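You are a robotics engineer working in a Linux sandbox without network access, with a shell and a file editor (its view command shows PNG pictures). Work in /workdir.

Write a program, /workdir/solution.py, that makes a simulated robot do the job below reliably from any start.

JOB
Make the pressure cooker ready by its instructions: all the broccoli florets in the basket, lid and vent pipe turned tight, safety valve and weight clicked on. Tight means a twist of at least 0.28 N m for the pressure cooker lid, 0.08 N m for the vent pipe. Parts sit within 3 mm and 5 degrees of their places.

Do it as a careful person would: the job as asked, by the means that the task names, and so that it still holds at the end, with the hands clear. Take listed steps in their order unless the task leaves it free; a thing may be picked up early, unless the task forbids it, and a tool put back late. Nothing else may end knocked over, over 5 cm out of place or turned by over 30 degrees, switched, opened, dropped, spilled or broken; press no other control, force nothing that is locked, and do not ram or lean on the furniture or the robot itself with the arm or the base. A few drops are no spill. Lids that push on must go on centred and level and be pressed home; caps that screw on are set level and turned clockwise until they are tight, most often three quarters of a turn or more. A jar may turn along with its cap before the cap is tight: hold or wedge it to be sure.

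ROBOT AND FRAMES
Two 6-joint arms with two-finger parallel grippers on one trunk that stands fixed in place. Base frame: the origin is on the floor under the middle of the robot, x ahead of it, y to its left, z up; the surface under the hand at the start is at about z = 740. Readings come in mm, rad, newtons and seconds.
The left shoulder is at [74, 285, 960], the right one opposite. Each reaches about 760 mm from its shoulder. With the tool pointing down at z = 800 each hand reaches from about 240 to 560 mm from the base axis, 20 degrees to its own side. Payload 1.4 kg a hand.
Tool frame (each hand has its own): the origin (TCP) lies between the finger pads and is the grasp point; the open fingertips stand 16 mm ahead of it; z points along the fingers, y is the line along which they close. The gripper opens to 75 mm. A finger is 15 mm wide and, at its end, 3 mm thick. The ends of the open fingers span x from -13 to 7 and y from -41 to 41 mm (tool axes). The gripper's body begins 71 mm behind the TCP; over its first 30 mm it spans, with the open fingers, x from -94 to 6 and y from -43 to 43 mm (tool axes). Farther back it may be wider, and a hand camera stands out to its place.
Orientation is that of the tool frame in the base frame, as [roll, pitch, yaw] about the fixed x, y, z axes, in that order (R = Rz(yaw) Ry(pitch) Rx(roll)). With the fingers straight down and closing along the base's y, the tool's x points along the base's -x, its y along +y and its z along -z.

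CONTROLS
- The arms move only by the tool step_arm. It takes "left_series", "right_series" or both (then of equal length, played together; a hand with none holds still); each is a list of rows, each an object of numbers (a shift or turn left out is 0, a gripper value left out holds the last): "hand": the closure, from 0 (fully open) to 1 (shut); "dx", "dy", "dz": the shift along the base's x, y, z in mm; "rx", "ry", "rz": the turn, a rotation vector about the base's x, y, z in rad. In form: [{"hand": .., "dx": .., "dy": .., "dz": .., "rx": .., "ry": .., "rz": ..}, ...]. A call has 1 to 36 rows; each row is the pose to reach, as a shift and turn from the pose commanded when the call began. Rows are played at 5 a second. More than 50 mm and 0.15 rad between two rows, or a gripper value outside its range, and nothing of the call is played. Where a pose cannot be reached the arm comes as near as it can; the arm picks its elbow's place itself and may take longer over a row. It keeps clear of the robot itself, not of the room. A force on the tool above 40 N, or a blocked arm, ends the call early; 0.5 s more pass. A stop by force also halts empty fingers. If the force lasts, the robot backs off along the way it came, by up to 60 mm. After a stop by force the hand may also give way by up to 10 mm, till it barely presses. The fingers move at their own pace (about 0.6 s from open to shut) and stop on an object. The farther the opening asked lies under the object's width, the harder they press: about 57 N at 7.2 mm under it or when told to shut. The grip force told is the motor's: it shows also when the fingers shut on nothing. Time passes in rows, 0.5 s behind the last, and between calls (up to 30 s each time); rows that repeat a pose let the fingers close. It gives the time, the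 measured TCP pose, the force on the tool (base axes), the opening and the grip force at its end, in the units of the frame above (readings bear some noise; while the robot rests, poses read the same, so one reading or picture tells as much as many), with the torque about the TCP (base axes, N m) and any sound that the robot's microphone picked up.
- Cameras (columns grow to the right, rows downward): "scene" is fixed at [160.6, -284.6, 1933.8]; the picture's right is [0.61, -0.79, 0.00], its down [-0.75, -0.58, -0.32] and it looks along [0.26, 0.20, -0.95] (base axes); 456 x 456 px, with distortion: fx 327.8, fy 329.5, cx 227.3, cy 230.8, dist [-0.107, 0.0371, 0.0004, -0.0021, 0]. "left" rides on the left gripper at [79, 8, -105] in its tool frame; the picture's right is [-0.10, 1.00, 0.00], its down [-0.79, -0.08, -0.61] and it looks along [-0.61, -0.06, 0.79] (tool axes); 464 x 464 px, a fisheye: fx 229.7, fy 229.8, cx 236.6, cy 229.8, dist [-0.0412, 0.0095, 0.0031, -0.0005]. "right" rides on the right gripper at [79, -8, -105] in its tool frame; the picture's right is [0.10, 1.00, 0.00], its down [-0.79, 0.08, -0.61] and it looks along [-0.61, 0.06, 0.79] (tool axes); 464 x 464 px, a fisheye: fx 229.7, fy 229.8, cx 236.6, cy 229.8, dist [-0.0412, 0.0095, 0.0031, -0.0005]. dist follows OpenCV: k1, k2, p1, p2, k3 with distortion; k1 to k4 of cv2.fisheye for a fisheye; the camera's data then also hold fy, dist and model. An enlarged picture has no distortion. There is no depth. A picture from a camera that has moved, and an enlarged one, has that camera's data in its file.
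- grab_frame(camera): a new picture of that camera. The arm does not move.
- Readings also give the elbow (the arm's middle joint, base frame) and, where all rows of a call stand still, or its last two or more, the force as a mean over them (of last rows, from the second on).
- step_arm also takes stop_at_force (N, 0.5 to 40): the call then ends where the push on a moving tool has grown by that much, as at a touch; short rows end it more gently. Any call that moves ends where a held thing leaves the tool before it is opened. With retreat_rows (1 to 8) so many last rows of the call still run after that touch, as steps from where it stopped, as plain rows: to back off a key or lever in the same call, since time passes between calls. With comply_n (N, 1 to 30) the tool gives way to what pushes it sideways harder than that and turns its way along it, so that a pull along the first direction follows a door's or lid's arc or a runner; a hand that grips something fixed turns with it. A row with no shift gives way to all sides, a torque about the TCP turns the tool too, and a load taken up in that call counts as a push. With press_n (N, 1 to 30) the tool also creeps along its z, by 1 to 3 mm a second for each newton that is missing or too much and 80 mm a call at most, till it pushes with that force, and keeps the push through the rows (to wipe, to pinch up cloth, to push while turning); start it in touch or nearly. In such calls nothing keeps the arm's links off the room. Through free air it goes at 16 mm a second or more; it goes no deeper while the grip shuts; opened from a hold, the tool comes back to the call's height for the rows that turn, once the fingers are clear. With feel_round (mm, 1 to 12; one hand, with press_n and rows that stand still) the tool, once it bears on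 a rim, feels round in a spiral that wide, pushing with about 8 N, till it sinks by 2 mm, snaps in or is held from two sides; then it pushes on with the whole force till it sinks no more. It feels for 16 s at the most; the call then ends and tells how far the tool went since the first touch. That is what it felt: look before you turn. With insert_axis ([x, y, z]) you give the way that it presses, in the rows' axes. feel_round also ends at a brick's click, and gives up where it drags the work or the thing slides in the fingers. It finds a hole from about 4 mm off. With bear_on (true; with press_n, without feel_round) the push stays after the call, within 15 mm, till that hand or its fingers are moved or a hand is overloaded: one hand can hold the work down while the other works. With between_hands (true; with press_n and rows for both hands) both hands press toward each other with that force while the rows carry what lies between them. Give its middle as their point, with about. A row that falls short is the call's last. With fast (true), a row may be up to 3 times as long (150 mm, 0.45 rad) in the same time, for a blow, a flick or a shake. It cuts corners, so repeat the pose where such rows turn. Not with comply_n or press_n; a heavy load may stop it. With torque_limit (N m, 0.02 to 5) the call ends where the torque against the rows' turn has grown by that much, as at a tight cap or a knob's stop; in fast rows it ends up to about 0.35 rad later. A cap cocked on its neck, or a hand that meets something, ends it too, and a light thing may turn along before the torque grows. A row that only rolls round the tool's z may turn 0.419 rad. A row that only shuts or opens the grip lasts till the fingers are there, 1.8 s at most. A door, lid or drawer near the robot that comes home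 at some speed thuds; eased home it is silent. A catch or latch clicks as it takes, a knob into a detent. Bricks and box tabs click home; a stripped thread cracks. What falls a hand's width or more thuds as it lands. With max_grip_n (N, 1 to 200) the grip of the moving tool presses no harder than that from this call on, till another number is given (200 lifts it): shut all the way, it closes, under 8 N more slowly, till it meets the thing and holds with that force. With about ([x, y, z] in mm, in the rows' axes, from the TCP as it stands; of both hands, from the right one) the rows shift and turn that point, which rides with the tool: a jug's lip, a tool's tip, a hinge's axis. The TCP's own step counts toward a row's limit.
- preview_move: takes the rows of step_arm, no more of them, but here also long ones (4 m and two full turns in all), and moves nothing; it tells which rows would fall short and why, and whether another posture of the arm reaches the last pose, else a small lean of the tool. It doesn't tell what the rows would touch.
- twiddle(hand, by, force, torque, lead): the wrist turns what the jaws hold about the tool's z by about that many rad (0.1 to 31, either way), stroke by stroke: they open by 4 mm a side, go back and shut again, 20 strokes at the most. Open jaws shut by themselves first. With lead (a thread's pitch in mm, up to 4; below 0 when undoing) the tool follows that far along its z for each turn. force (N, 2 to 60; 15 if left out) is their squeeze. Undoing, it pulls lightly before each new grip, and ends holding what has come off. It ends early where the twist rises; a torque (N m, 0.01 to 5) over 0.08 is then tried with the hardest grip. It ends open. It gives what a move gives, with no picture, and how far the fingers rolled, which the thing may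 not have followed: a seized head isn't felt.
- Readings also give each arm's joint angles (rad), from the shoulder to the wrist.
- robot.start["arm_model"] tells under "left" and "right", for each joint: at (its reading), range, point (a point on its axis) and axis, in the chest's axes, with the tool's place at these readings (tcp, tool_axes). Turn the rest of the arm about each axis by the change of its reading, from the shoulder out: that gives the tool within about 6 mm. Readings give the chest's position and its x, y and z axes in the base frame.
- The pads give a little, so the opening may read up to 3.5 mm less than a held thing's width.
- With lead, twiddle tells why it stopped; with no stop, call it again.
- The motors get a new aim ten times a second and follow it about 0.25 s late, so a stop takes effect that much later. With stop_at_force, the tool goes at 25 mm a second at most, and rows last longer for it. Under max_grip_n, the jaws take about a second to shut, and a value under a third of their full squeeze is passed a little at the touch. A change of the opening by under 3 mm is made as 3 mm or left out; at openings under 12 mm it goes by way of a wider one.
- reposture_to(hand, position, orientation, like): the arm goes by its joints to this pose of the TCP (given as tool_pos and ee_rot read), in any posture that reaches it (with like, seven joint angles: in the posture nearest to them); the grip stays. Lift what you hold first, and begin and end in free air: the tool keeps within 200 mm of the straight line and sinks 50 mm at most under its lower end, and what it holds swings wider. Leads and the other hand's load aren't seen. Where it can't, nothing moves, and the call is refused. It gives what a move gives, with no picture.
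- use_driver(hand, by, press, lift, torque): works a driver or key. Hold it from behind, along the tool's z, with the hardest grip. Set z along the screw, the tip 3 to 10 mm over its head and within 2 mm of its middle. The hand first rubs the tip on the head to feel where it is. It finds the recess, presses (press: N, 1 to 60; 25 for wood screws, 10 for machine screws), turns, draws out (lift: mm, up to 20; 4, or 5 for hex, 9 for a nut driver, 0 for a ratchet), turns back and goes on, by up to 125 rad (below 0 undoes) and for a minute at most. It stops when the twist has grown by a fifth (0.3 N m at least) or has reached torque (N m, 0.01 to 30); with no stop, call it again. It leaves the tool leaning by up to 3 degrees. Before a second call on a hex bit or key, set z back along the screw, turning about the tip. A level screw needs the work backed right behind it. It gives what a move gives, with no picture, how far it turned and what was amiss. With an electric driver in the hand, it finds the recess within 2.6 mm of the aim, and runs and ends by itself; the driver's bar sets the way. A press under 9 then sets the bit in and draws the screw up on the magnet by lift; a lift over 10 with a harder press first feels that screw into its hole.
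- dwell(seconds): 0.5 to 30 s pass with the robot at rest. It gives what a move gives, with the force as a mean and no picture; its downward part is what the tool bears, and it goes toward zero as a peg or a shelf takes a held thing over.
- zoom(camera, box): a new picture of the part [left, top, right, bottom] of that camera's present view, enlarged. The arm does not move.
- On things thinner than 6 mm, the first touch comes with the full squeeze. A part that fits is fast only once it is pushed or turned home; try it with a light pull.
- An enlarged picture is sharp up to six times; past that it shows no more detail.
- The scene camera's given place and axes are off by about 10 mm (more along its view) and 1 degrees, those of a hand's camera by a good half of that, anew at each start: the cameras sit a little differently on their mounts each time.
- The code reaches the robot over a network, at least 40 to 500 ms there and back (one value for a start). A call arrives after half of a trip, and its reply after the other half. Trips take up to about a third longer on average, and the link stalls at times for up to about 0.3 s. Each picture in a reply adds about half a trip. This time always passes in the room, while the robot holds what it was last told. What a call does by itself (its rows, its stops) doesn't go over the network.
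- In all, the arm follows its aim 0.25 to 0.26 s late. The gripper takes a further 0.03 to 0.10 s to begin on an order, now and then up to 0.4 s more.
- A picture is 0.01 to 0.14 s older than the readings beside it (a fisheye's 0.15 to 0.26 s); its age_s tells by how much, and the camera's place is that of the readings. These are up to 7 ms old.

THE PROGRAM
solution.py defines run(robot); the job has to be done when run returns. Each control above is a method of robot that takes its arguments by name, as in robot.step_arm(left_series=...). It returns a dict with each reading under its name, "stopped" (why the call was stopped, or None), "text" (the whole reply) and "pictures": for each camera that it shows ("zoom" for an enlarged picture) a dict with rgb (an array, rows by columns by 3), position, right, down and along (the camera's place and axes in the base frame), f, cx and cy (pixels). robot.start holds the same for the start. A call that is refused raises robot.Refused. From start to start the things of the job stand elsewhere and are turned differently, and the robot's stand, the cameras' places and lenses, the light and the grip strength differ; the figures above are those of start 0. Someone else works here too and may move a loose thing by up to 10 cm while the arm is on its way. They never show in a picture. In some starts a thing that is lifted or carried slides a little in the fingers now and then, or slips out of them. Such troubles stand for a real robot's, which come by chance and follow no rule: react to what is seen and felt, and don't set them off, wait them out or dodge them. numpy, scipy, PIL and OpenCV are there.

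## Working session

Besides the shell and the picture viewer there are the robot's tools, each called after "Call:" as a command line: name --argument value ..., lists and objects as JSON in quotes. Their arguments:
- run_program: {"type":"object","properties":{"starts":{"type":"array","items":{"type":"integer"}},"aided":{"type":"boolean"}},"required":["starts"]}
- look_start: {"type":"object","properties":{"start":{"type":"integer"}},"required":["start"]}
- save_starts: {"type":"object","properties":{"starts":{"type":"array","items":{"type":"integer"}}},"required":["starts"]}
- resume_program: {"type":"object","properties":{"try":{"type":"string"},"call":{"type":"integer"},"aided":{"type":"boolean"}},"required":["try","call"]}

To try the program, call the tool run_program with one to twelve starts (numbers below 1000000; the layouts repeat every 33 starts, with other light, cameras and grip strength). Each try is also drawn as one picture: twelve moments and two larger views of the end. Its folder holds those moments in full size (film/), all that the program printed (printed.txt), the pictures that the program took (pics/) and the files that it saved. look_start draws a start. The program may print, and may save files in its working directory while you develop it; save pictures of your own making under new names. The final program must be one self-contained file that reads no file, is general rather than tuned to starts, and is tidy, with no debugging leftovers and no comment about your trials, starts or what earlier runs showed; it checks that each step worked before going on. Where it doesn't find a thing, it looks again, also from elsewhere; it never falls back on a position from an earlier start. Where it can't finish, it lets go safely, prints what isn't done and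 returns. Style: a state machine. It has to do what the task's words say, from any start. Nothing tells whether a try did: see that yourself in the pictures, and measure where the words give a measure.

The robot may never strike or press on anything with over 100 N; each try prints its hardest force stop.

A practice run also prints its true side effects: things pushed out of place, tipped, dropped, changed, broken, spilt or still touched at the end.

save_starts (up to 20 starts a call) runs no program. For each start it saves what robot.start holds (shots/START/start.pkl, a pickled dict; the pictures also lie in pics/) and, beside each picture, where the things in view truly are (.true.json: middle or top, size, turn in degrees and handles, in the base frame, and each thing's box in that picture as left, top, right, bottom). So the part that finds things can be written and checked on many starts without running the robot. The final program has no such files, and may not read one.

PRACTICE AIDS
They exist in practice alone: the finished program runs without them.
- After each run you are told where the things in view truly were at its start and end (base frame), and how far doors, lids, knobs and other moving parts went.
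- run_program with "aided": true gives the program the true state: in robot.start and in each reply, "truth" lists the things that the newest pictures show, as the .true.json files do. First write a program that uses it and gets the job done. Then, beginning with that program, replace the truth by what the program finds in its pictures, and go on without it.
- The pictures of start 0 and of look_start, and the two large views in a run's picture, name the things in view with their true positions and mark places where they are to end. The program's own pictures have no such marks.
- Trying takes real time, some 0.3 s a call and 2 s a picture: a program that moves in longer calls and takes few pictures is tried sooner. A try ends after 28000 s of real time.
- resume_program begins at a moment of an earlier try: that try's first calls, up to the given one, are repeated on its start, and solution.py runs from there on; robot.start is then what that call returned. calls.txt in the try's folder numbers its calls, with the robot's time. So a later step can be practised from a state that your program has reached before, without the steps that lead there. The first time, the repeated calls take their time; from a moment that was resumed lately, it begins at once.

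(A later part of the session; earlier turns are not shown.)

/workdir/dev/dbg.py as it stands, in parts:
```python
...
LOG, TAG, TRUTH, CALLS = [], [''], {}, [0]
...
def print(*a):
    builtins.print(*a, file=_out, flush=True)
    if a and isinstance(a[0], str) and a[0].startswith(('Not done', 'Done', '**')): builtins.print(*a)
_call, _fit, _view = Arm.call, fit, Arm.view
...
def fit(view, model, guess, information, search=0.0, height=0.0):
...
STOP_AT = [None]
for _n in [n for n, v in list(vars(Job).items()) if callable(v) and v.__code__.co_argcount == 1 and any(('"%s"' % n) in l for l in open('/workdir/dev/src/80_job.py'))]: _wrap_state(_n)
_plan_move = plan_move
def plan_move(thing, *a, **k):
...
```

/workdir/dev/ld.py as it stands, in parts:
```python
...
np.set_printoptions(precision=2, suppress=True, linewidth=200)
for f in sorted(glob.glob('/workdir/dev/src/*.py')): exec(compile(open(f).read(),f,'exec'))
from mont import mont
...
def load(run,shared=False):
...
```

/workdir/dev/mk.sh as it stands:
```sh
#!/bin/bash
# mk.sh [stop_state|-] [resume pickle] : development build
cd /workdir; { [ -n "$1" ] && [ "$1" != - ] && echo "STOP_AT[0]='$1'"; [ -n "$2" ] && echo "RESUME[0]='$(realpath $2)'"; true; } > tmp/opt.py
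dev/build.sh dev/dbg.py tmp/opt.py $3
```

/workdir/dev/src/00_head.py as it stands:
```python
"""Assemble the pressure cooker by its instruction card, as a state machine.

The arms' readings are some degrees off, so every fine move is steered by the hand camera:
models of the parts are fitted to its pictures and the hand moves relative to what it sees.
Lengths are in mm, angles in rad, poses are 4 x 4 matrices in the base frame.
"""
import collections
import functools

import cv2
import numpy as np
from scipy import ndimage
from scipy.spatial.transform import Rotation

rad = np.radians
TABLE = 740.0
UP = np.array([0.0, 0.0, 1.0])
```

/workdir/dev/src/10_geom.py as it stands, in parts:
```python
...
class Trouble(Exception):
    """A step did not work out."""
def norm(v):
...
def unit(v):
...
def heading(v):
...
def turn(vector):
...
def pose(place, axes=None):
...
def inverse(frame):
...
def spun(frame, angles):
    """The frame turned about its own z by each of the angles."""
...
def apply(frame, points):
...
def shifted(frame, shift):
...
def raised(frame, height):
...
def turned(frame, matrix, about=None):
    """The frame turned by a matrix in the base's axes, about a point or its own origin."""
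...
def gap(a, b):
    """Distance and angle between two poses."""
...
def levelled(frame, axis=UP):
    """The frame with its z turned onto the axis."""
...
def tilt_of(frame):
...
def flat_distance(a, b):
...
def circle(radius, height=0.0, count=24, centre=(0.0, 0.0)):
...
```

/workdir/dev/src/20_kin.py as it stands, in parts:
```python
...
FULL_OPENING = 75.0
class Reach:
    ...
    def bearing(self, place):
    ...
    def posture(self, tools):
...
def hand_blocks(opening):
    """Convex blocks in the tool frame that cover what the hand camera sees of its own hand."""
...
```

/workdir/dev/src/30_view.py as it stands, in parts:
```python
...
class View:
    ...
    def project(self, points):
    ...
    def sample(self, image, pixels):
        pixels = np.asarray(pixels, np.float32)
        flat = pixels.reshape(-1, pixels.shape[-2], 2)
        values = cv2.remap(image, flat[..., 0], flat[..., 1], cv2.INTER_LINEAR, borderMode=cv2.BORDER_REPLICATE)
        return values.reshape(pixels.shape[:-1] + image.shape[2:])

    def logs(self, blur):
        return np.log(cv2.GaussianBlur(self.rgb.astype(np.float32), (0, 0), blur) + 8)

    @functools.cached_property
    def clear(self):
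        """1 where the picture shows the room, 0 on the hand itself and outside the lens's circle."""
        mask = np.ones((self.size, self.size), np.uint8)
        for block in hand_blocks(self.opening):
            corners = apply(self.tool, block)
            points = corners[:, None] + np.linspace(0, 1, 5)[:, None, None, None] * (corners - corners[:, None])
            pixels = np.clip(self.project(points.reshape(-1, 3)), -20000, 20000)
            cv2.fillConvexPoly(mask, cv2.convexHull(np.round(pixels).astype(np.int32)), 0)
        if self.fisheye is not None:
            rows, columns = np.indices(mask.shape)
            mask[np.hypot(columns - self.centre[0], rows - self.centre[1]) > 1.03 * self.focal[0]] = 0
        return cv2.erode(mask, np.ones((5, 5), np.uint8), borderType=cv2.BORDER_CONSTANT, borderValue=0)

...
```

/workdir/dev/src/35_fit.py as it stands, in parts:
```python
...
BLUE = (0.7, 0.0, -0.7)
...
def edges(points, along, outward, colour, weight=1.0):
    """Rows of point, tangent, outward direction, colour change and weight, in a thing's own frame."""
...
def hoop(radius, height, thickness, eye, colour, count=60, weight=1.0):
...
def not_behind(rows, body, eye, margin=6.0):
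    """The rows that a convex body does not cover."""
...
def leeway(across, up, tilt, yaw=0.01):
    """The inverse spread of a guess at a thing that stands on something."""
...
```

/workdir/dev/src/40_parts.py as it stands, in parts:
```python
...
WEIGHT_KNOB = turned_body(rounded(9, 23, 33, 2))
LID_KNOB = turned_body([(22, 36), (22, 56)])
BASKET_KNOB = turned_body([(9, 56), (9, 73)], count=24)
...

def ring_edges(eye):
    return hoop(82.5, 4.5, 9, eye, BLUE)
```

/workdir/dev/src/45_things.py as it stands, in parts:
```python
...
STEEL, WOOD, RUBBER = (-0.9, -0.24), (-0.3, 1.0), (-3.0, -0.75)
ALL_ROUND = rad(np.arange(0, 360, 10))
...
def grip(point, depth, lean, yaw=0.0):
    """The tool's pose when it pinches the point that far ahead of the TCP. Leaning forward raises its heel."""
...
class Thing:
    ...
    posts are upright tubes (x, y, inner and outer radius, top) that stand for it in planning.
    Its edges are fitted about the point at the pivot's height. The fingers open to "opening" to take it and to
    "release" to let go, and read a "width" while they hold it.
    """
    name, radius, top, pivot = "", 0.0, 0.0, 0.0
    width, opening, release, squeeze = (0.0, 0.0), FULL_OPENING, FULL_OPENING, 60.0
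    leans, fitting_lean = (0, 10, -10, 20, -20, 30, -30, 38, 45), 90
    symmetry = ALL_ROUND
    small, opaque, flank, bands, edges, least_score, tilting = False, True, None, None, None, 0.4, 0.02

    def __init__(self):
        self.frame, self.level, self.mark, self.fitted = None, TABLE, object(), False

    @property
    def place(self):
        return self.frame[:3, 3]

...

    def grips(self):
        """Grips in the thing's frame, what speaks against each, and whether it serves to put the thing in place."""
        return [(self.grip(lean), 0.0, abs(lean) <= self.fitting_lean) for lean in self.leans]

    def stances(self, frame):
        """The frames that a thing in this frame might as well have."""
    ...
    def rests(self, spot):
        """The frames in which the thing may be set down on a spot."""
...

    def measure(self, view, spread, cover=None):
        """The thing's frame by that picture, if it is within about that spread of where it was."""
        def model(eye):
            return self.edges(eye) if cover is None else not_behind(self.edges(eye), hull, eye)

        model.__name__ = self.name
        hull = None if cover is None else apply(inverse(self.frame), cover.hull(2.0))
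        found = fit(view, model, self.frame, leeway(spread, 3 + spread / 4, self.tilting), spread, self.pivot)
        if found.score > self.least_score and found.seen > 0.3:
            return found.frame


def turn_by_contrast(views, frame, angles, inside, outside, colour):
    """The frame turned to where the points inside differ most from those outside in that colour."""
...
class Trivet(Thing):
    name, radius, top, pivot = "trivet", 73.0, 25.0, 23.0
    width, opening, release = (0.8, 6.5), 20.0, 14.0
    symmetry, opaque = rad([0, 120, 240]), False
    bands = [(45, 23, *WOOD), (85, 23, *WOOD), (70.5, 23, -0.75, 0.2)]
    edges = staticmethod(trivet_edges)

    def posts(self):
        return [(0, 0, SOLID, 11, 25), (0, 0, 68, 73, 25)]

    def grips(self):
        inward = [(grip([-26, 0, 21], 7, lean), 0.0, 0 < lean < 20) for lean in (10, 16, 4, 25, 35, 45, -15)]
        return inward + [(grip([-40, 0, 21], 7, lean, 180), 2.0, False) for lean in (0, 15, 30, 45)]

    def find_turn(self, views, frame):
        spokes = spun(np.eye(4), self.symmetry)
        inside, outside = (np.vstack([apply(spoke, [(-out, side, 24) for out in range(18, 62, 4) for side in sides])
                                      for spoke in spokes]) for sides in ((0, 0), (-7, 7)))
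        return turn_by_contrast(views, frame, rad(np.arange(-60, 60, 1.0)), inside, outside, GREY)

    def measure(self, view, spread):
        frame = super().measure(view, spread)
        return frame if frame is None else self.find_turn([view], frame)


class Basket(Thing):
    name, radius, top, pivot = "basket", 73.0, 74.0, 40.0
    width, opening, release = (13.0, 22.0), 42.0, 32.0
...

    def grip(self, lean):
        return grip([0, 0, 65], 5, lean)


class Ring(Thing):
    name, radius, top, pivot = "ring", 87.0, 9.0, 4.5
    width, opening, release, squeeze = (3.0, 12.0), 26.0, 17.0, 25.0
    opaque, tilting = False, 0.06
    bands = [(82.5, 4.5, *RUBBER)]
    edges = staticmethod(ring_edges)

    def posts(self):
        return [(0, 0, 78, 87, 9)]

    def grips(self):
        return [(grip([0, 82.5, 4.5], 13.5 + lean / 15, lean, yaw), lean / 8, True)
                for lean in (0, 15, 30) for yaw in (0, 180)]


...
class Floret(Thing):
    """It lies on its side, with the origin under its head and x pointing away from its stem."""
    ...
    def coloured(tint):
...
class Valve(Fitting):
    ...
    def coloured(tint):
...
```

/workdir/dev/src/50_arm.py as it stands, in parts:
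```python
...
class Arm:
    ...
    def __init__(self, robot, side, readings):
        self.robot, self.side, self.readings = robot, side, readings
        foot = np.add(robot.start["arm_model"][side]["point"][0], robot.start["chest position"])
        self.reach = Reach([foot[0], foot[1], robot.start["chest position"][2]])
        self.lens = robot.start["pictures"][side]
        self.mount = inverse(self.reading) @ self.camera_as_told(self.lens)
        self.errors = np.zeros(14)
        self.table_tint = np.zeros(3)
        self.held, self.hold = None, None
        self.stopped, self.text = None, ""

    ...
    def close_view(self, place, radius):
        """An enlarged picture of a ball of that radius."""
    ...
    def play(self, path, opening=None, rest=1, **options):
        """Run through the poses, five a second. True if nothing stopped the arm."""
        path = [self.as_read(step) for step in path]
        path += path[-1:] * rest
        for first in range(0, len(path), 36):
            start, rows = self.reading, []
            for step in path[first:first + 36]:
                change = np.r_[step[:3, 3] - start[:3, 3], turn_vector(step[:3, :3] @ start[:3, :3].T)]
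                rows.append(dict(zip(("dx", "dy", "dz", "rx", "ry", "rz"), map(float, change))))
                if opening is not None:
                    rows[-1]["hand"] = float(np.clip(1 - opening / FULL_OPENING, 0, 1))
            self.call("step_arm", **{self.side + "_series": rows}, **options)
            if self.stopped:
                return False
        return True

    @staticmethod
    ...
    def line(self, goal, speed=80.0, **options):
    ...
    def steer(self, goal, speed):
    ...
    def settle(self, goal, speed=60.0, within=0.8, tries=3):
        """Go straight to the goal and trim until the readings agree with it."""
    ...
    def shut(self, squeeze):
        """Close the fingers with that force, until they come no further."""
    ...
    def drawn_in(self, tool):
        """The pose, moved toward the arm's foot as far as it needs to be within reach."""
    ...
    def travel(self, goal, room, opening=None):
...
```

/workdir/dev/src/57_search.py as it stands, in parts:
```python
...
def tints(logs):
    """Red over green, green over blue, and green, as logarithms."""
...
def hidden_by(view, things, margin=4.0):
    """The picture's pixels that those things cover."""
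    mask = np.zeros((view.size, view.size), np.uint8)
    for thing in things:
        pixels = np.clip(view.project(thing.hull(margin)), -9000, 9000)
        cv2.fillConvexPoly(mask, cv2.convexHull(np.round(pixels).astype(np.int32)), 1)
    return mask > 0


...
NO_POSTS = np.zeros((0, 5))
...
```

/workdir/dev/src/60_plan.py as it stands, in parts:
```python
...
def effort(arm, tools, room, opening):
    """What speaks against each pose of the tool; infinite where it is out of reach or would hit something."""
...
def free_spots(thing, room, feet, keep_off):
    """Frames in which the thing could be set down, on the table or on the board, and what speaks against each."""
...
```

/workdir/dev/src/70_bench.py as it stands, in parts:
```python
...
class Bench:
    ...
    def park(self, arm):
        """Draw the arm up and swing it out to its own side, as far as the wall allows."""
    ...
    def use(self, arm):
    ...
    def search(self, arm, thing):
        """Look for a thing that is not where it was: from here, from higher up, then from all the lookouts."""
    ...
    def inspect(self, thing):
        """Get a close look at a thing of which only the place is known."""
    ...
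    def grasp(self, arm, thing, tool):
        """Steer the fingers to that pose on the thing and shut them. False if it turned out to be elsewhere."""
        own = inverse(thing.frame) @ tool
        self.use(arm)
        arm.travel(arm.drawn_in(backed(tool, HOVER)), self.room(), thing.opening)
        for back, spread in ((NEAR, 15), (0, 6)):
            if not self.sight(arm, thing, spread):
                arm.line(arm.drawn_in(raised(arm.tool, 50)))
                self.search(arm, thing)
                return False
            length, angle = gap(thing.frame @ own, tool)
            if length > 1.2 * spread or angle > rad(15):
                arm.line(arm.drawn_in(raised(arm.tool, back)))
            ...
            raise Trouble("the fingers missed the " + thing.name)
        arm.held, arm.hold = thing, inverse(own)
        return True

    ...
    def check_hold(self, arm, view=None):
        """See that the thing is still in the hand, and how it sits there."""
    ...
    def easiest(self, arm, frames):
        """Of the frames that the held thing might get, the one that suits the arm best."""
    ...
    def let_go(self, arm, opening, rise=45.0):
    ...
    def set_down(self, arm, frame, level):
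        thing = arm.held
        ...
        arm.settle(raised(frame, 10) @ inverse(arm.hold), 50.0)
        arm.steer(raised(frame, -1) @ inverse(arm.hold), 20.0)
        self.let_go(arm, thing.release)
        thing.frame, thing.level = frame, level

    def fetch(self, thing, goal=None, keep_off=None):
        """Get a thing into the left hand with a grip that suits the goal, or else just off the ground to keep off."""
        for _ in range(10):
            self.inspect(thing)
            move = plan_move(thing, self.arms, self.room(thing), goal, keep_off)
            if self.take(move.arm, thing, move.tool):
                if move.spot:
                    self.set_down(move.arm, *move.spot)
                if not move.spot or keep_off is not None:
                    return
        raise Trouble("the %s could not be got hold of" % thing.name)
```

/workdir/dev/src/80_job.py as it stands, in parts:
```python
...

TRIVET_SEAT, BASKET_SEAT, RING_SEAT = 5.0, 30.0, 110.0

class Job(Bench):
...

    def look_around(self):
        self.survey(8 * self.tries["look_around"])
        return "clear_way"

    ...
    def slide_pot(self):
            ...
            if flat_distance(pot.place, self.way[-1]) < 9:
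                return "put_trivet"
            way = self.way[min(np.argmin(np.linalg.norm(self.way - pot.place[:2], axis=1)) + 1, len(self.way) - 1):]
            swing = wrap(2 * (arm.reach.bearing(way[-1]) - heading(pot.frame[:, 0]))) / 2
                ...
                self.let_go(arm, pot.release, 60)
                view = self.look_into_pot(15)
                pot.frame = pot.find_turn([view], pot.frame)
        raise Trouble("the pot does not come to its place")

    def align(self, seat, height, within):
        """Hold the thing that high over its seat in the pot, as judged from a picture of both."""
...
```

View /workdir/tmp/a.png

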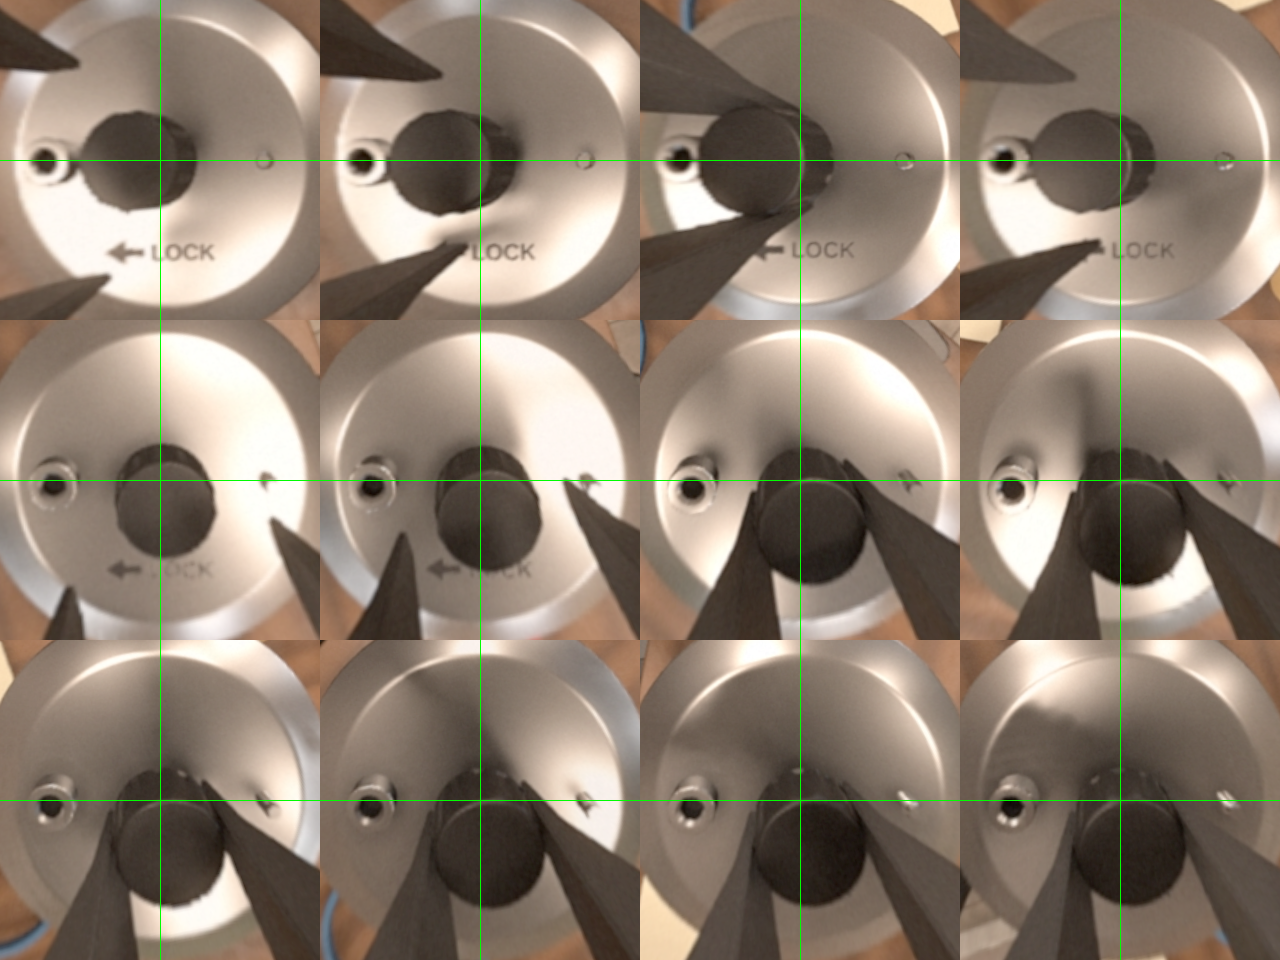

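```bash
cd /workdir; python3 - <<'E'
import re
def sub(f,a,b,n=1):
    p='dev/src/'+f; s=open(p).read(); assert a in s,(f,a); open(p,'w').write(s.replace(a,b,n))
sub('40_parts.py','''def ring_edges(eye):
    return hoop(82.5, 4.5, 9, eye, BLUE)''','''def ring_edges(eye):
    rows = hoop(83.6, 4.5, 5, eye, BLUE)
    outward = unit(rows[:, :3] * [1, 1, 0])
    rows[:, :3] += 1.5 * np.sign(np.sum(rows[:, 6:9] * outward, 1, keepdims=True)) * outward + 2 * np.sign(rows[:, 8:9]) * UP
    return rows''')
sub('45_things.py','[(82.5, 4.5, *RUBBER)]','[(83.5, 4.5, *RUBBER)]')
sub('45_things.py','[(0, 0, 78, 87, 9)]','[(0, 0, 80, 87, 9)]')
sub('45_things.py','grip([0, 82.5, 4.5]','grip([0, 83.5, 4.5]')
sub('45_things.py','''    def measure(self, view, spread, cover=None):
        """The thing's frame by that picture, if it is within about that spread of where it was."""
        def model(eye):
            return self.edges(eye) if cover is None else not_behind(self.edges(eye), hull, eye)

        model.__name__ = self.name
        hull = None if cover is None else apply(inverse(self.frame), cover.hull(2.0))
        found = fit(view, model, self.frame, leeway(spread, 3 + spread / 4, self.tilting), spread, self.pivot)
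        if found.score > self.least_score and found.seen > 0.3:
            return found.frame
''','''    def measure(self, view, spread):
        """The thing's frame by that picture, if it is within about that spread of where it was."""
        freedom = leeway(spread, min(spread / 2, 3 + spread / 4), self.tilting)
        found = fit(view, self.edges, self.frame, freedom, spread, self.pivot)
        if found.score > self.least_score and found.seen > 0.3:
            return found.frame
''')
sub('45_things.py','''    def grips(self):
        """Grips in the thing's frame''','''    def solids(self):
        """Convex bodies that cover what the thing hides."""
        return [self.hull(2.0)]

    def grips(self):
        """Grips in the thing's frame''')
sub('45_things.py','''    def grips(self):
        return [(grip([0, 83.5''','''    def solids(self):
        hoops = np.stack([apply(self.frame, circle(radius, height, 36)) for radius in (78, 89) for height in (-1, 10)], 1)
        return np.concatenate([hoops, np.roll(hoops, 1, 0)], 1)

    def grips(self):
        return [(grip([0, 83.5''')
sub('45_things.py','''    def grips(self):
        inward =''','''    def solids(self):
        return []

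    def grips(self):
        inward =''')
sub('45_things.py','symmetry, opaque = rad([0, 120, 240]), False','symmetry = rad([0, 120, 240])')
sub('45_things.py','opaque, tilting = False, 0.06','tilting = 0.06')
sub('45_things.py','small, opaque, flank, bands, edges, least_score, tilting = False, True, None, None, None, 0.4, 0.02','small, flank, bands, edges, least_score, tilting = False, None, None, None, 0.4, 0.02')
sub('45_things.py','''    def grip(self, lean):
        return grip([0, 0, 47], 3, lean)
''','''    def grip(self, lean):
        return grip([0, 0, 47], 3, lean)

    def find_turn(self, views, frame):
        inside, outside = (circle(radius, SOCKET[2], 12, SOCKET) for radius in (2.0, 8.0))
        return turn_by_contrast(views, frame, rad(np.arange(0, 360, 1.0)), inside, outside, np.full(3, 0.3))
''')
sub('40_parts.py','LID_KNOB =','STUD, SOCKET = np.array([52.0, 0.0, 33.0]), np.array([-52.0, 0.0, 33.0])\nLID_KNOB =')
sub('30_view.py','''    @functools.cached_property
    def clear(self):''','''    def covered(self, bodies):
        """The pixels that convex bodies, given by their corners, take up."""
        mask = np.zeros((self.size, self.size), np.uint8)
        for corners in bodies:
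            pixels = np.clip(self.project(corners), -20000, 20000)
            cv2.fillConvexPoly(mask, cv2.convexHull(np.round(pixels).astype(np.int32)), 1)
        return mask > 0

    def past(self, *things):
        """The same picture without the parts that those things hide."""
        view = copy.copy(self)
        view.clear = self.clear * ~self.covered([body for thing in things for body in thing.solids()])
        return view

    @functools.cached_property
    def clear(self):''')
sub('30_view.py','''        mask = np.ones((self.size, self.size), np.uint8)
        for block in hand_blocks(self.opening):
            corners = apply(self.tool, block)
            points = corners[:, None] + np.linspace(0, 1, 5)[:, None, None, None] * (corners - corners[:, None])
            pixels = np.clip(self.project(points.reshape(-1, 3)), -20000, 20000)
            cv2.fillConvexPoly(mask, cv2.convexHull(np.round(pixels).astype(np.int32)), 0)
''','''        shares = np.linspace(0, 1, 5)[:, None, None, None]
        blocks = [(block[:, None] + shares * (block - block[:, None])).reshape(-1, 3) for block in hand_blocks(self.opening)]
        mask = (~self.covered([apply(self.tool, block) for block in blocks])).astype(np.uint8)
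''')
sub('00_head.py','import collections\n','import collections\nimport copy\n')
sub('57_search.py','''    mask = np.zeros((view.size, view.size), np.uint8)
    for thing in things:
        pixels = np.clip(view.project(thing.hull(margin)), -9000, 9000)
        cv2.fillConvexPoly(mask, cv2.convexHull(np.round(pixels).astype(np.int32)), 1)
    return mask > 0
''','''    return view.covered([thing.hull(margin) for thing in things if thing.frame is not None])
''')
E
cat > dev/sub.py <<'E'
def sub(f,a,b,n=1):
    p='/workdir/dev/src/'+f; s=open(p).read(); assert a in s,(f,a[:60]); open(p,'w').write(s.replace(a,b,n))
def between(f,a,b,new):
    """replace from the start of a up to (not including) b"""
    p='/workdir/dev/src/'+f; s=open(p).read(); i=s.index(a); j=s.index(b,i+1) if b else len(s); open(p,'w').write(s[:i]+new+s[j:])
E
python3 - <<'E'
import sys; sys.path.insert(0,'/workdir/dev')
from ld import *
L=load('013_start0')
for i in (34,35,37,38,39,40,41,44):
    g=[f for f in L[i]['fits'] if f['name']=='ring'][0]['frame']
    F=fit(L[i]['v'],ring_edges,g,leeway(5,5,.05),4,4.5); print(F.place-g[:3,3],round(F.score,2))
E
```

```text
[ 1.43  0.67 -2.27] 0.8
[ 1.44  0.69 -1.92] 0.78
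[ 1.45  0.25 -1.36] 0.82
[ 1.35 -0.72 -2.11] 0.81
[ 1.37 -0.72 -1.77] 0.81
[ 1.32 -0.53 -1.28] 0.84
[ 1.17 -0.52 -1.08] 0.78
[ 0.32  0.01 -2.52] 0.77
```

```bash
cd /workdir; cat > tmp/ed.py <<'E'
import sys; sys.path.insert(0,'/workdir/dev')
from sub import *
sub('50_arm.py','self.held, self.hold = None, None','self.held, self.hold, self.lifted = None, None, False')
sub('70_bench.py','arm.held, arm.hold = thing, inverse(own)','arm.held, arm.hold, arm.lifted = thing, inverse(own), False')
sub('70_bench.py','''            return False
        arm.steer(arm.drawn_in(raised(arm.tool, 30)), 50.0)''','''            return False
        arm.lifted = True
        arm.steer(arm.drawn_in(raised(arm.tool, 30)), 50.0)''')
sub('70_bench.py','''        arm.steer(raised(frame, -1) @ inverse(arm.hold), 20.0)
        self.let_go(arm, thing.release)
        thing.frame, thing.level = frame, level
''','''        arm.steer(raised(frame, -1) @ inverse(arm.hold), 20.0)
        self.let_go(arm, thing.release)
        thing.frame, thing.level = frame, level

    def put_aside(self, arm):
        """Set down what the hand holds, on a free spot near by."""
        thing, room = arm.held, self.room()
        thing.frame = arm.tool @ arm.hold
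        choices = [(effort(arm, thing.stances(frame) @ inverse(arm.hold), room, thing.release).min() + against
                    + flat_distance(spot[:3, 3], thing.place) / 50, frame, spot[2, 3])
                   for spot, against in free_spots(thing, room, [arm.reach.foot], NO_POSTS) for frame in thing.rests(spot)]
        cost, frame, level = min(choices, key=lambda choice: choice[0], default=(np.inf, None, None))
        if cost == np.inf:
            raise Trouble("there is nowhere to set the %s down" % thing.name)
        self.set_down(arm, frame, level)

    def free_hand(self, arm):
        """After trouble: set down what is still held, or note where it was lost, and back off."""
        thing = arm.held
        if thing is not None and arm.lifted:
            arm.shut(thing.squeeze)
            if arm.opening > thing.width[0]:
                arm.line(arm.drawn_in(raised(arm.tool, 25)), 40.0)
                return self.put_aside(arm)
            frame, arm.held = arm.tool @ arm.hold, None
            thing.level = self.chart.level(frame[:3, 3])
            thing.frame, thing.fitted = shifted(levelled(frame), (thing.level - frame[2, 3]) * UP), False
        if arm.tool[2, 3] < TABLE + 210:
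            self.let_go(arm, min(arm.opening + 12, FULL_OPENING))
''')
sub('70_bench.py','''        for _ in range(10):
            self.inspect(thing)
            move = plan_move(thing, self.arms, self.room(thing), goal, keep_off)
''','''        for _ in range(10):
            self.inspect(thing)
            move = plan_move(thing, self.arms, self.room(thing), goal, keep_off)
''')
between('80_job.py','TRIVET_SEAT, BASKET','    def look_around','''TRIVET_SEAT, BASKET_SEAT, RING_SEAT, LID_SEAT = 5.0, 30.0, 110.0, 108.0
STEPS = {"put_trivet": "trivet in the pot", "put_basket": "basket on the trivet", "put_florets": "florets in the basket",
         "put_ring": "sealing ring on the pot", "put_lid": "lid on the pot", "tighten_lid": "lid turned tight",
         "put_pipe": "vent pipe turned tight", "put_valve": "safety valve clicked on", "put_weight": "weight clicked on"}
MOST_TROUBLES = 6


class Job(Bench):
    """Each state does a step, checks it and names the state that comes next."""

    def __init__(self, robot):
        super().__init__(robot)
        self.troubles, self.undone = collections.Counter(), list(STEPS)
        self.way, self.aboard, self.greens = None, [], np.zeros((0, 2))

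    def next_step(self, done=None):
        self.undone = [step for step in self.undone if step != done]
        return self.undone[0] if self.undone else "finish"

''')
sub('80_job.py','self.tries["look_around"]','self.troubles["look_around"]')
sub('80_job.py','if thing.frame is not None]','if thing.frame is not None and thing not in self.aboard]')
sub('80_job.py','return "put_trivet"\n            way','return self.next_step()\n            way')
sub('80_job.py','''                view = self.look_into_pot(15)
                pot.frame = pot.find_turn([view], pot.frame)''','''                view = self.look_into_pot(15)
                pot.frame = pot.find_turn([view], pot.frame)''')
between('80_job.py','    def align(',None,'''    def move_pot(self, frame):
        for thing in self.aboard:
            thing.frame = frame @ inverse(self.pot.frame) @ thing.frame
        self.pot.frame = frame

    def over_pot(self, thing):
        return thing.frame is not None and flat_distance(thing.place, self.pot.place) < self.pot.radius

    def look_down(self, place):
        """A picture from straight over that place."""
        arm = self.left
        tools = spun(pose(place), ALL_ROUND) @ grip([60, 0, 0], 85, 0)
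        cost = effort(arm, tools, self.room(), FULL_OPENING) + [gap(tool, arm.tool)[1] for tool in tools]
        self.use(arm)
        arm.travel(arm.drawn_in(tools[cost.argmin()]), self.room(), FULL_OPENING)
        return arm.view()

    def look_into_pot(self, spread=8):
        """A picture from over the pot's middle, with the pot measured in it."""
        for _ in range(3):
            view = self.look_down(self.pot.middle)
            frame = self.pot.measure(view, spread)
            if frame is not None:
                self.move_pot(frame)
                return view
            before, spread = self.pot.frame, 15
            self.search(self.left, self.pot)
            frame, self.pot.frame = self.pot.frame, before
            self.move_pot(frame)
        raise Trouble("the pot cannot be made out")

    def sight_pot(self):
        """Measure the pot past the thing in the left hand."""
        view = self.left.view()
        self.check_hold(self.left, view)
        frame = self.pot.measure(view.past(self.left.held), 4)
        if frame is None:
            raise Trouble("the pot is not where it was")
        return frame

    def bring_to_pot(self, thing, seats, drop):
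        """Set a thing on one of those seats in the pot's frame, letting go that high over it."""
        arm, pot = self.left, self.pot
        self.look_into_pot() if self.doubt else None
        self.fetch(thing, pot.frame @ raised(seats, max(drop, 0)))
        seat = raised(inverse(pot.frame) @ self.easiest(arm, pot.frame @ raised(seats, drop)), -drop)
        depth = max(pot.top - seat[2, 3], 10)
        arm.travel(arm.drawn_in(pot.frame @ raised(seat, depth + 14) @ inverse(arm.hold)), self.room())
        for _ in range(3):
            self.move_pot(self.sight_pot())
            goal = pot.frame @ raised(seat, depth + 8)
            miss = flat_distance(apply(inverse(goal), thing.place), (0, 0))
            arm.settle(goal @ inverse(arm.hold), 40.0)
            if miss < 1.2:
                break
        if depth > 20:
            arm.settle(pot.frame @ raised(seat, depth / 2) @ inverse(arm.hold), 40.0)
        return self.leave_in_pot(thing, pot.frame @ raised(seat, drop) @ inverse(arm.hold))

    def leave_in_pot(self, thing, tool):
        arm = self.left
        arm.line(tool, 25.0, stop_at_force=14)
        if arm.opening < thing.width[0] or gap(arm.tool, tool)[0] > 8:
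            raise Trouble("the %s did not get to its seat" % thing.name)
        tool = arm.tool
        self.let_go(arm, thing.release, self.under_brim(tool))
        return tool

    def under_brim(self, tool):
        """How far the tool has to rise to be clear of the pot."""
        return max(self.pot.place[2] + self.pot.top + 35 - tool[2, 3], 30)

    def put_in_pot(self, thing, height, drop, play):
        """Seat a round thing in the pot, and shift it until it is seen to be in the middle, within that play."""
        arm, pot = self.left, self.pot
        tool = None if self.over_pot(thing) else self.bring_to_pot(thing, spun(pose(height * UP), ALL_ROUND), drop)
        for _ in range(5):
            view = self.look_into_pot()
            thing.frame = shifted(thing.frame, (pot.place[2] + height - thing.place[2]) * UP)
            thing.frame = thing.measure(view, 15 if tool is None else 5)
            if thing.frame is None:
                raise Trouble("the %s is not in the pot" % thing.name)
            local = inverse(pot.frame) @ thing.frame
            print("   seated", thing.name, local[:3, 3], np.degrees(tilt_of(local)))
            if norm(local[:2, 3]) < play and tilt_of(local) < rad(3) and abs(local[2, 3] - height) < 6:
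                return self.aboard.append(thing)
            if tool is None:
                tools = (thing.stances(raised(thing.frame, max(drop, 0)))[:, None]
                         @ np.array([one for one, _, fitting in thing.grips() if fitting])).reshape(-1, 4, 4)
                tool = tools[effort(arm, tools, self.room(thing), thing.release).argmin()]
            arm.travel(arm.drawn_in(raised(tool, self.under_brim(tool))), self.room(thing), thing.release)
            arm.settle(raised(tool, 1 if drop < 0 else -0.5), 50.0)
            arm.shut(thing.squeeze)
            shift = -pot.frame[:3, :2] @ local[:2, 3]
            arm.held, arm.hold, arm.lifted = thing, inverse(arm.tool) @ thing.frame, False
            tool = shifted(arm.tool, shift)
            arm.steer(raised(arm.tool, 4), 20.0)
            arm.settle(raised(tool, 4), 20.0, 0.4)
            tool = self.leave_in_pot(thing, raised(tool, -1 if drop < 0 else 0.5))
        raise Trouble("the %s does not sit in the middle of the pot" % thing.name)

    def put_trivet(self):
        self.put_in_pot(self.trivet, TRIVET_SEAT, -1.0, 1.9)
        return self.next_step("put_trivet")

    def put_basket(self):
        self.put_in_pot(self.basket, BASKET_SEAT, -1.0, 1.6)
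        return self.next_step("put_basket")

    def greens_in_basket(self):
        """The points of a 2 mm grid in the pot's frame at which the basket shows broccoli."""
        view = self.look_into_pot()
        grid = np.mgrid[-70:71:2, -70:71:2, BASKET_SEAT + 24:BASKET_SEAT + 25].T.reshape(-1, 3)
        grid = grid[np.hypot(grid[:, 0], grid[:, 1]) < 64]
        tint = tints(view.sample(view.sharp, view.project(apply(self.pot.frame, grid)))) - self.left.table_tint
        return grid[Floret.coloured(tint), :2]

    def put_florets(self):
        floret = next((one for one in self.florets if one not in self.aboard), None)
        if floret is None:
            return self.next_step("put_florets")
        if not self.over_pot(floret):
            ahead = self.left.reach.bearing(self.pot.place) - heading(self.pot.frame[:, 0])
            slots = spun(np.eye(4), ahead + rad([0, 115, -115, 130, -130, 90, -90, 150, -150, 60, -60, 180, 30, -30]))
            slots = slots @ pose([-33, 0, BASKET_SEAT + 3])
            crowding = [np.sum(np.linalg.norm(self.greens - slot[:2, 3], axis=1) < 27) // 8 for slot in slots]
            self.bring_to_pot(floret, spun(np.eye(4), rad([-6, 0, 6])) @ slots[np.argmin(crowding)], 10.0)
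        before, self.greens = self.greens, self.greens_in_basket()
        print("   greens", len(self.greens) * 4)
        if 4 * (len(self.greens) - len(before)) < Floret.area[0]:
            floret.frame, floret.fitted = None, False
            raise Trouble("the floret is not in the basket")
        self.aboard.append(floret)
        return "put_florets"

    def put_ring(self):
        self.put_in_pot(self.ring, RING_SEAT, 2.5, 2.4)
        return self.next_step("put_ring")

    def put_lid(self):
        arm, pot, lid = self.left, self.pot, self.lid
        seats = spun(pose(LID_SEAT * UP), ALL_ROUND)
        self.look_into_pot() if self.doubt else None
        self.fetch(lid, pot.frame @ seats)
        seat = inverse(pot.frame) @ self.easiest(arm, pot.frame @ seats)
        tool = pot.frame @ raised(seat, 35) @ inverse(arm.hold)
        aside = np.array([shifted(tool, side * tool[:3, 1]) for side in (-120, 120)])
        arm.travel(aside[np.argmin(effort(arm, aside, self.room(), lid.release))], self.room())
        frame = self.sight_pot()
        print("   pot past lid", frame[:3, 3] - pot.place)
        if flat_distance(frame[:3, 3], pot.place) > 4:
            self.move_pot(frame)
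        arm.travel(pot.frame @ raised(seat, 30) @ inverse(arm.hold), self.room())
        self.check_hold(arm)
        arm.settle(pot.frame @ raised(seat, 16) @ inverse(arm.hold), 30.0, 0.6)
        arm.line(pot.frame @ raised(seat, -2) @ inverse(arm.hold), 12.0, stop_at_force=14)
        height = apply(inverse(pot.frame), (arm.tool @ arm.hold)[:3, 3])[2]
        print("   lid down at", height, arm.force, arm.stopped)
        if arm.opening < lid.width[0] or height > LID_SEAT + 4.5:
            raise Trouble("the lid does not go down over the rim")
        self.let_go(arm, lid.release)
        lid.level = pot.place[2] + LID_SEAT
        return self.next_step("put_lid")

    def tighten_lid(self):
        return "finish"

    def put_pipe(self):
        return "finish"

    def put_valve(self):
        return "finish"

    def put_weight(self):
        return "finish"

    def recover(self, state, trouble):
        print("Trouble in %s: %s" % (state, trouble))
        self.troubles[state] += 1
        self.doubt = True
        try:
            for arm in self.arms:
                self.free_hand(arm)
        except Trouble as further:
            return self.recover(state, further) if self.troubles[state] < MOST_TROUBLES + 2 else "finish"
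        return state if self.troubles[state] < MOST_TROUBLES else "finish"

    def finish(self):
        """Bring the hands clear and tell how far the job has got."""
        for arm in self.arms:
            with contextlib.suppress(Trouble):
                self.park(arm)
        print("Not done: " + ", ".join(STEPS[step] for step in self.undone) if self.undone else "Done.")
        return None


def carry_out(job, state):
    while state is not None:
        try:
            state = getattr(job, state)()
        except Trouble as trouble:
            state = job.recover(state, trouble)


def run(robot):
    carry_out(Job(robot), "look_around")
''')
sub('80_job.py','self.way, self.aboard, self.greens = None, [], np.zeros((0, 2))','self.way, self.aboard, self.greens, self.doubt = None, [], np.zeros((0, 2)), False')
sub('00_head.py','import copy\n','import contextlib\nimport copy\n')
E
python3 tmp/ed.py; sed -i "s/a\[0\].startswith(('Not done', 'Done', '\*\*'))/a[0].startswith(('Not done', 'Done', '**', 'Trouble'))/" dev/dbg.py
cat > tmp/x.py <<'E'
def say(arm,tag):
    print('  ',tag,'z %.1f'%arm.tool[2,3],arm.tool[:2,3],'F',arm.force,'T',np.array(arm.readings[arm.side+'_wrist_torque'])*1000,'roll %.0f'%np.degrees(arm.reach.posture(arm.tool)[5]),'open %.1f'%arm.opening)
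def truth(arm,*names):
    arm.view(); print('   truth',[(t['name'].split()[-1],t['centre'],t['yaw'],t['tilt']) for t in LOG[-1]['truth'] if t['name'].split()[-1] in names])
def tighten_lid(self):
    arm,pot,lid=self.left,self.pot,self.lid
    for stroke in range(2):
        tools=spun(lid.frame,ALL_ROUND)@lid.grip(0)
        roll=arm.reach.posture(tools)[5]
        tool=tools[np.argmin(abs(roll-rad(100)))]
        print(self.grasp(arm,lid,tool)); say(arm,'gripped'); truth(arm,'lid','pot')
        c=lid.place
        for k in range(1,14):
            start=arm.tool
            ok=arm.play([start]*(3 if k==1 else 1)+[turned(start,turn(-rad(s)*UP),c) for s in (3,6,9,12,15)],torque_limit=0.5,press_n=28); say(arm,'turned %d'%(15*k))
            truth(arm,'lid','pot')
            if not ok or k==1: print(arm.text[:700])
            if not ok: break
        self.let_go(arm,lid.release); truth(arm,'lid','pot')
        if not ok: break
    self.next_step('tighten_lid')
    view=self.look_down(lid.middle+20*UP); lid.frame=lid.find_turn([view],lid.measure(view,8))
    print('yaw',np.degrees(heading(lid.frame[:,0])))
    TAG[0]='geo'
    for tgt in (STUD,SOCKET):
        tools=spun(lid.frame@pose(tgt),ALL_ROUND)@grip([0,0,0],45,0); roll=arm.reach.posture(tools)[5]
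        for r in (-95,0,95):
            arm.travel(tools[np.argmin(abs(roll-rad(r)))],self.room(),75)
            lid.frame=lid.measure(arm.view(),4); arm.close_view(apply(lid.frame,tgt),22)
    return 'finish'
Job.tighten_lid=tighten_lid
E
dev/mk.sh - "" tmp/x.py
```

```text
(no output)
```

Call:
run_program --starts '[5]' --aided true

```text
start 5: the program ran to its end; ended at 609 s after 356 calls; force stops 0; side effects: none; picture: runs/015_start5/film.png
truly, at the start (base frame, mm): pressure cooker pot middle [562.0, 63.0, 797.0], turned -93.0 degrees; steamer trivet middle [380.0, 260.0, 752.0], turned -70.0 degrees; steamer basket middle [385.0, -140.0, 777.0], turned -90.0 degrees; broccoli floret middle [330.0, 135.0, 768.0], turned -90.0 degrees; broccoli floret middle [330.0, 60.0, 769.0], turned -90.0 degrees; broccoli floret middle [300.0, -15.0, 767.0], turned -26.0 degrees; sealing ring middle [518.0, -307.0, 759.0], turned -98.0 degrees; pressure cooker lid middle [540.0, 392.0, 769.0], turned -47.0 degrees; safety valve middle [313.0, 466.0, 750.0], turned 87.0 degrees; vent pipe middle [360.0, -265.0, 748.0], turned 21.0 degrees; pressure weight middle [343.0, -316.0, 756.0], turned -169.0 degrees; cream prep board middle [335.0, 60.0, 744.0], turned -90.0 degrees; long drying board middle [518.0, -307.0, 747.0], turned -98.0 degrees; valve holder middle [360.0, 410.0, 744.0], turned -90.0 degrees
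truly, at the end (base frame, mm): pressure cooker pot middle [429.0, 286.0, 797.0], turned -178.0 degrees; pressure cooker lid middle [429.0, 286.0, 874.0], turned -90.0 degrees; safety valve middle [313.0, 466.0, 750.0], turned 87.0 degrees; vent pipe middle [360.0, -265.0, 748.0], turned 21.0 degrees; pressure weight middle [343.0, -316.0, 756.0], turned -169.0 degrees; valve holder middle [360.0, 410.0, 744.0], turned -90.0 degrees; long drying board middle [518.0, -307.0, 747.0], turned -98.0 degrees
Not done: vent pipe turned tight, safety valve clicked on, weight clicked on
```

```bash
cd /workdir; grep -v '^   #' runs/015_start5/debug.txt | grep -v '^right_\|^chest\|^left_[ej]' | cut -c1-200
```

```text
== look_around call 0 cpu 0
== clear_way call 32 cpu 10
   plan lid: left cost 7.7 lean 0 roll -64 spot (array([400., 573., 740.]), '')
   shut 42.7 force 58.6 moved [-0.1  0.5  0.9] F [-3.   0.   0.2]
   plan trivet: left cost 15.6 lean 25 roll -2 spot (array([598., 483., 740.]), '')
   shut 3.4 force 59.4 moved [0.5 0.5 0.2] F [-1.  -0.6  0. ]
== slide_pot call 68 cpu 11
   shut 14.8 force 59.2 moved [ 0.8 -0.7 -0.4] F [-0.8 -0.1  0.7]
   shut 15.3 force 58.9 moved [-2.4  0.3 -0.1] F [-0.2  0.5  1.3]
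   shut 15.5 force 59.0 moved [-1.4 -1.  -0.1] F [1.3 0.1 0. ]
== put_trivet call 109 cpu 12
   plan trivet: left cost 9.8 lean 16 roll -19 spot None
   shut 3.4 force 59.0 moved [ 0.1 -0.4  0. ] F [0.3 0.4 1.8]
   seated trivet [-0.5 -2.3  1.9] 0.35007582713239616
   shut 3.4 force 59.5 moved [ 0.1  0.5 -0.3] F [1.1 0.5 1.6]
   seated trivet [ 1.5 -0.1  1.9] 0.3846225248480788
== put_basket call 147 cpu 13
   plan basket: left cost 4.1 lean 20 roll 4 spot None
   shut 16.7 force 58.6 moved [-0.4 -0.3 -0.5] F [-1.5  3.4 -0.5]
   seated basket [-1.7 -1.  32.4] 0.5252543987148365
   shut 16.7 force 58.9 moved [-0.2 -0.  -0.4] F [-1.8 -0.6 -0.9]
   seated basket [-0.6 -0.7 32.2] 1.0496924236782004
== put_florets call 178 cpu 13
   plan floret: left cost 1.7 lean 0 roll 86 spot None
   shut 44.5 force 7.9 moved [-0.2  0.  -0.9] F [-0.8  1.  -0.1]
   greens 1060
== put_florets call 200 cpu 14
   plan floret: left cost 8.4 lean 0 roll 10 spot None
   shut 40.9 force 4.1 moved [ 0.7 -0.2 -0.4] F [ 0.4 -0.4  0. ]
   greens 2068
== put_florets call 223 cpu 14
   plan floret: left cost 11.7 lean 0 roll 23 spot None
   shut 44.8 force 6.4 moved [ 1.2 -0.6  0.2] F [-0.8  0.5  0.7]
   greens 3368
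== put_florets call 248 cpu 15
== put_ring call 248 cpu 15
   plan ring: right cost 18.8 lean 0 roll -0 spot (array([508., -21., 740.]), '')
   shut 7.6 force 45.9 moved [ 0.5 -0.4  0.2] F [-2.   0.2  0.7]
   plan ring: left cost 6.9 lean 0 roll -56 spot None
   shut 7.2 force 49.5 moved [ 0.  -0.5  0.1] F [-1.9  2.2  1.1]
   seated ring [ -0.9   1.3 111.7] 0.8814331917482429
== put_lid call 287 cpu 16
   plan lid: left cost 0.1 lean 0 roll 1 spot None
   shut 42.7 force 58.9 moved [-0.8 -0.2 -0.7] F [0.5 0.2 0.3]
   pot past lid [ 2.4 -2.3  0.3]
   lid down at 109.82847247300049 [0.7 1.8 1.4] None
   shut 42.8 force 59.3 moved [-0.2 -0.7 -0.3] F [-0.6  0.3 -0.5]
True
   gripped z 897.6 [422.  288.4] F [-0.6  0.3 -0.5] T [  30. -150.  -10.] roll 104 open 42.8
   truth [('pot', [429.0, 287.0, 797.0], -178.0, 0), ('lid', [429.0, 287.0, 877.0], 9.0, 0)]
   turned 15 z 891.1 [420.1 287.8] F [-2.5  4.  25.7] T [ 50. 310.  30.] roll 89 open 42.8
   truth [('pot', [429.0, 287.0, 797.0], -178.0, 0), ('lid', [429.0, 287.0, 877.0], -5.0, 0)]
taken
   turned 30 z 889.4 [419.5 287.8] F [-2.6  4.5 26.6] T [ 80. 330.  60.] roll 74 open 42.8
   truth [('pot', [429.0, 287.0, 797.0], -178.0, 0), ('lid', [429.0, 287.0, 876.0], -20.0, 0)]
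   turned 45 z 888.4 [419.2 288. ] F [-1.2  4.3 27.8] T [80. 60. 60.] roll 60 open 42.8
   truth [('pot', [429.0, 287.0, 797.0], -178.0, 0), ('lid', [429.0, 286.0, 876.0], -35.0, 0)]
   turned 60 z 887.5 [419.6 288.2] F [-1.3  4.7 28.6] T [ -50. -100.   70.] roll 45 open 42.8
   truth [('pot', [429.0, 286.0, 797.0], -178.0, 0), ('lid', [429.0, 286.0, 875.0], -50.0, 0)]
   turned 75 z 886.6 [419.5 288.2] F [-0.9  1.8 27.5] T [-30.  80.  50.] roll 32 open 42.8
   truth [('pot', [429.0, 286.0, 797.0], -178.0, 0), ('lid', [429.0, 286.0, 875.0], -64.0, 0)]
   turned 90 z 886.1 [419.5 288.3] F [ 1.5  2.7 28.1] T [-180.   70.   70.] roll 18 open 42.8
   truth [('pot', [429.0, 286.0, 797.0], -178.0, 0), ('lid', [429.0, 286.0, 874.0], -79.0, 0)]
   !! stopped left stopped in row 7 (left hand): the torque grew by the amount asked; the commanded pose is now the measured one
   turned 105 z 891.5 [421.6 288.6] F [ 4.7  0.  13. ] T [250. 170. -90.] roll 8 open 42.8
   truth [('pot', [429.0, 286.0, 797.0], -178.0, 0), ('lid', [429.0, 286.0, 874.0], -90.0, 0)]
taken
   truth [('pot', [429.0, 286.0, 797.0], -178.0, 0), ('lid', [429.0, 286.0, 874.0], -90.0, 0)]
yaw -89.0504552798281
== finish call 355 cpu 18
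Not done: vent pipe turned tight, safety valve clicked on, weight clicked on
```

```bash
cd /workdir; tail -22 runs/015_start5/debug.txt | grep '#' | cut -c1-170; python3 - <<'E'
import sys; sys.path.insert(0,'dev')
from ld import *
L=load('015_start5'); Z=[e for e in L if e['tag']=='geo' and e['v'].fisheye is None]
ims=[e['v'].rgb for e in Z]
cv2.imwrite('tmp/a.png',np.vstack([np.hstack(ims[:3]),np.hstack(ims[3:])])[...,::-1])
E
```

```text
   #95 lid s0.57 v1.00 at [422.9 289.6 844.5] tilt [-0.5  0.9] d [0.4 3.4 2.9] true [429.0, 286.0, 874.0] y-90 t0 err [-6.3  4.1 -0.5]
   #96 lid s0.61 v0.97 at [421.9 287.5 843.8] tilt [-0.5 -0.1] d [-1.  -2.2 -0.8] true [429.0, 286.0, 874.0] y-90 t0 err [-7.3  1.4 -1.2]
   #98 lid s0.66 v0.91 at [422.7 289.1 844.6] tilt [ 0.3 -0.2] d [0.8 1.6 0.8] true [429.0, 286.0, 874.0] y-90 t0 err [-6.2  3.  -0.4]
   #100 lid s0.57 v0.82 at [423.  289.5 844.4] tilt [-0.4 -0.1] d [ 0.4  0.5 -0.2] true [429.0, 286.0, 874.0] y-90 t0 err [-6.1  3.5 -0.6]
   #102 lid s0.65 v0.83 at [422.  289.4 845.1] tilt [-0.   0.3] d [-1.  -0.1  0.6] true [429.0, 286.0, 874.0] y-90 t0 err [-7.   3.6  0.1]
   #104 lid s0.66 v0.89 at [422.6 288.7 845.1] tilt [0.4 0.2] d [ 0.6 -0.7  0.1] true [429.0, 286.0, 874.0] y-90 t0 err [-6.2  2.8  0.1]
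   #106 lid s0.62 v0.96 at [422.1 289.3 844.1] tilt [-0.1 -0.1] d [-0.5  0.6 -1. ] true [429.0, 286.0, 874.0] y-90 t0 err [-6.9  3.3 -0.9]
```

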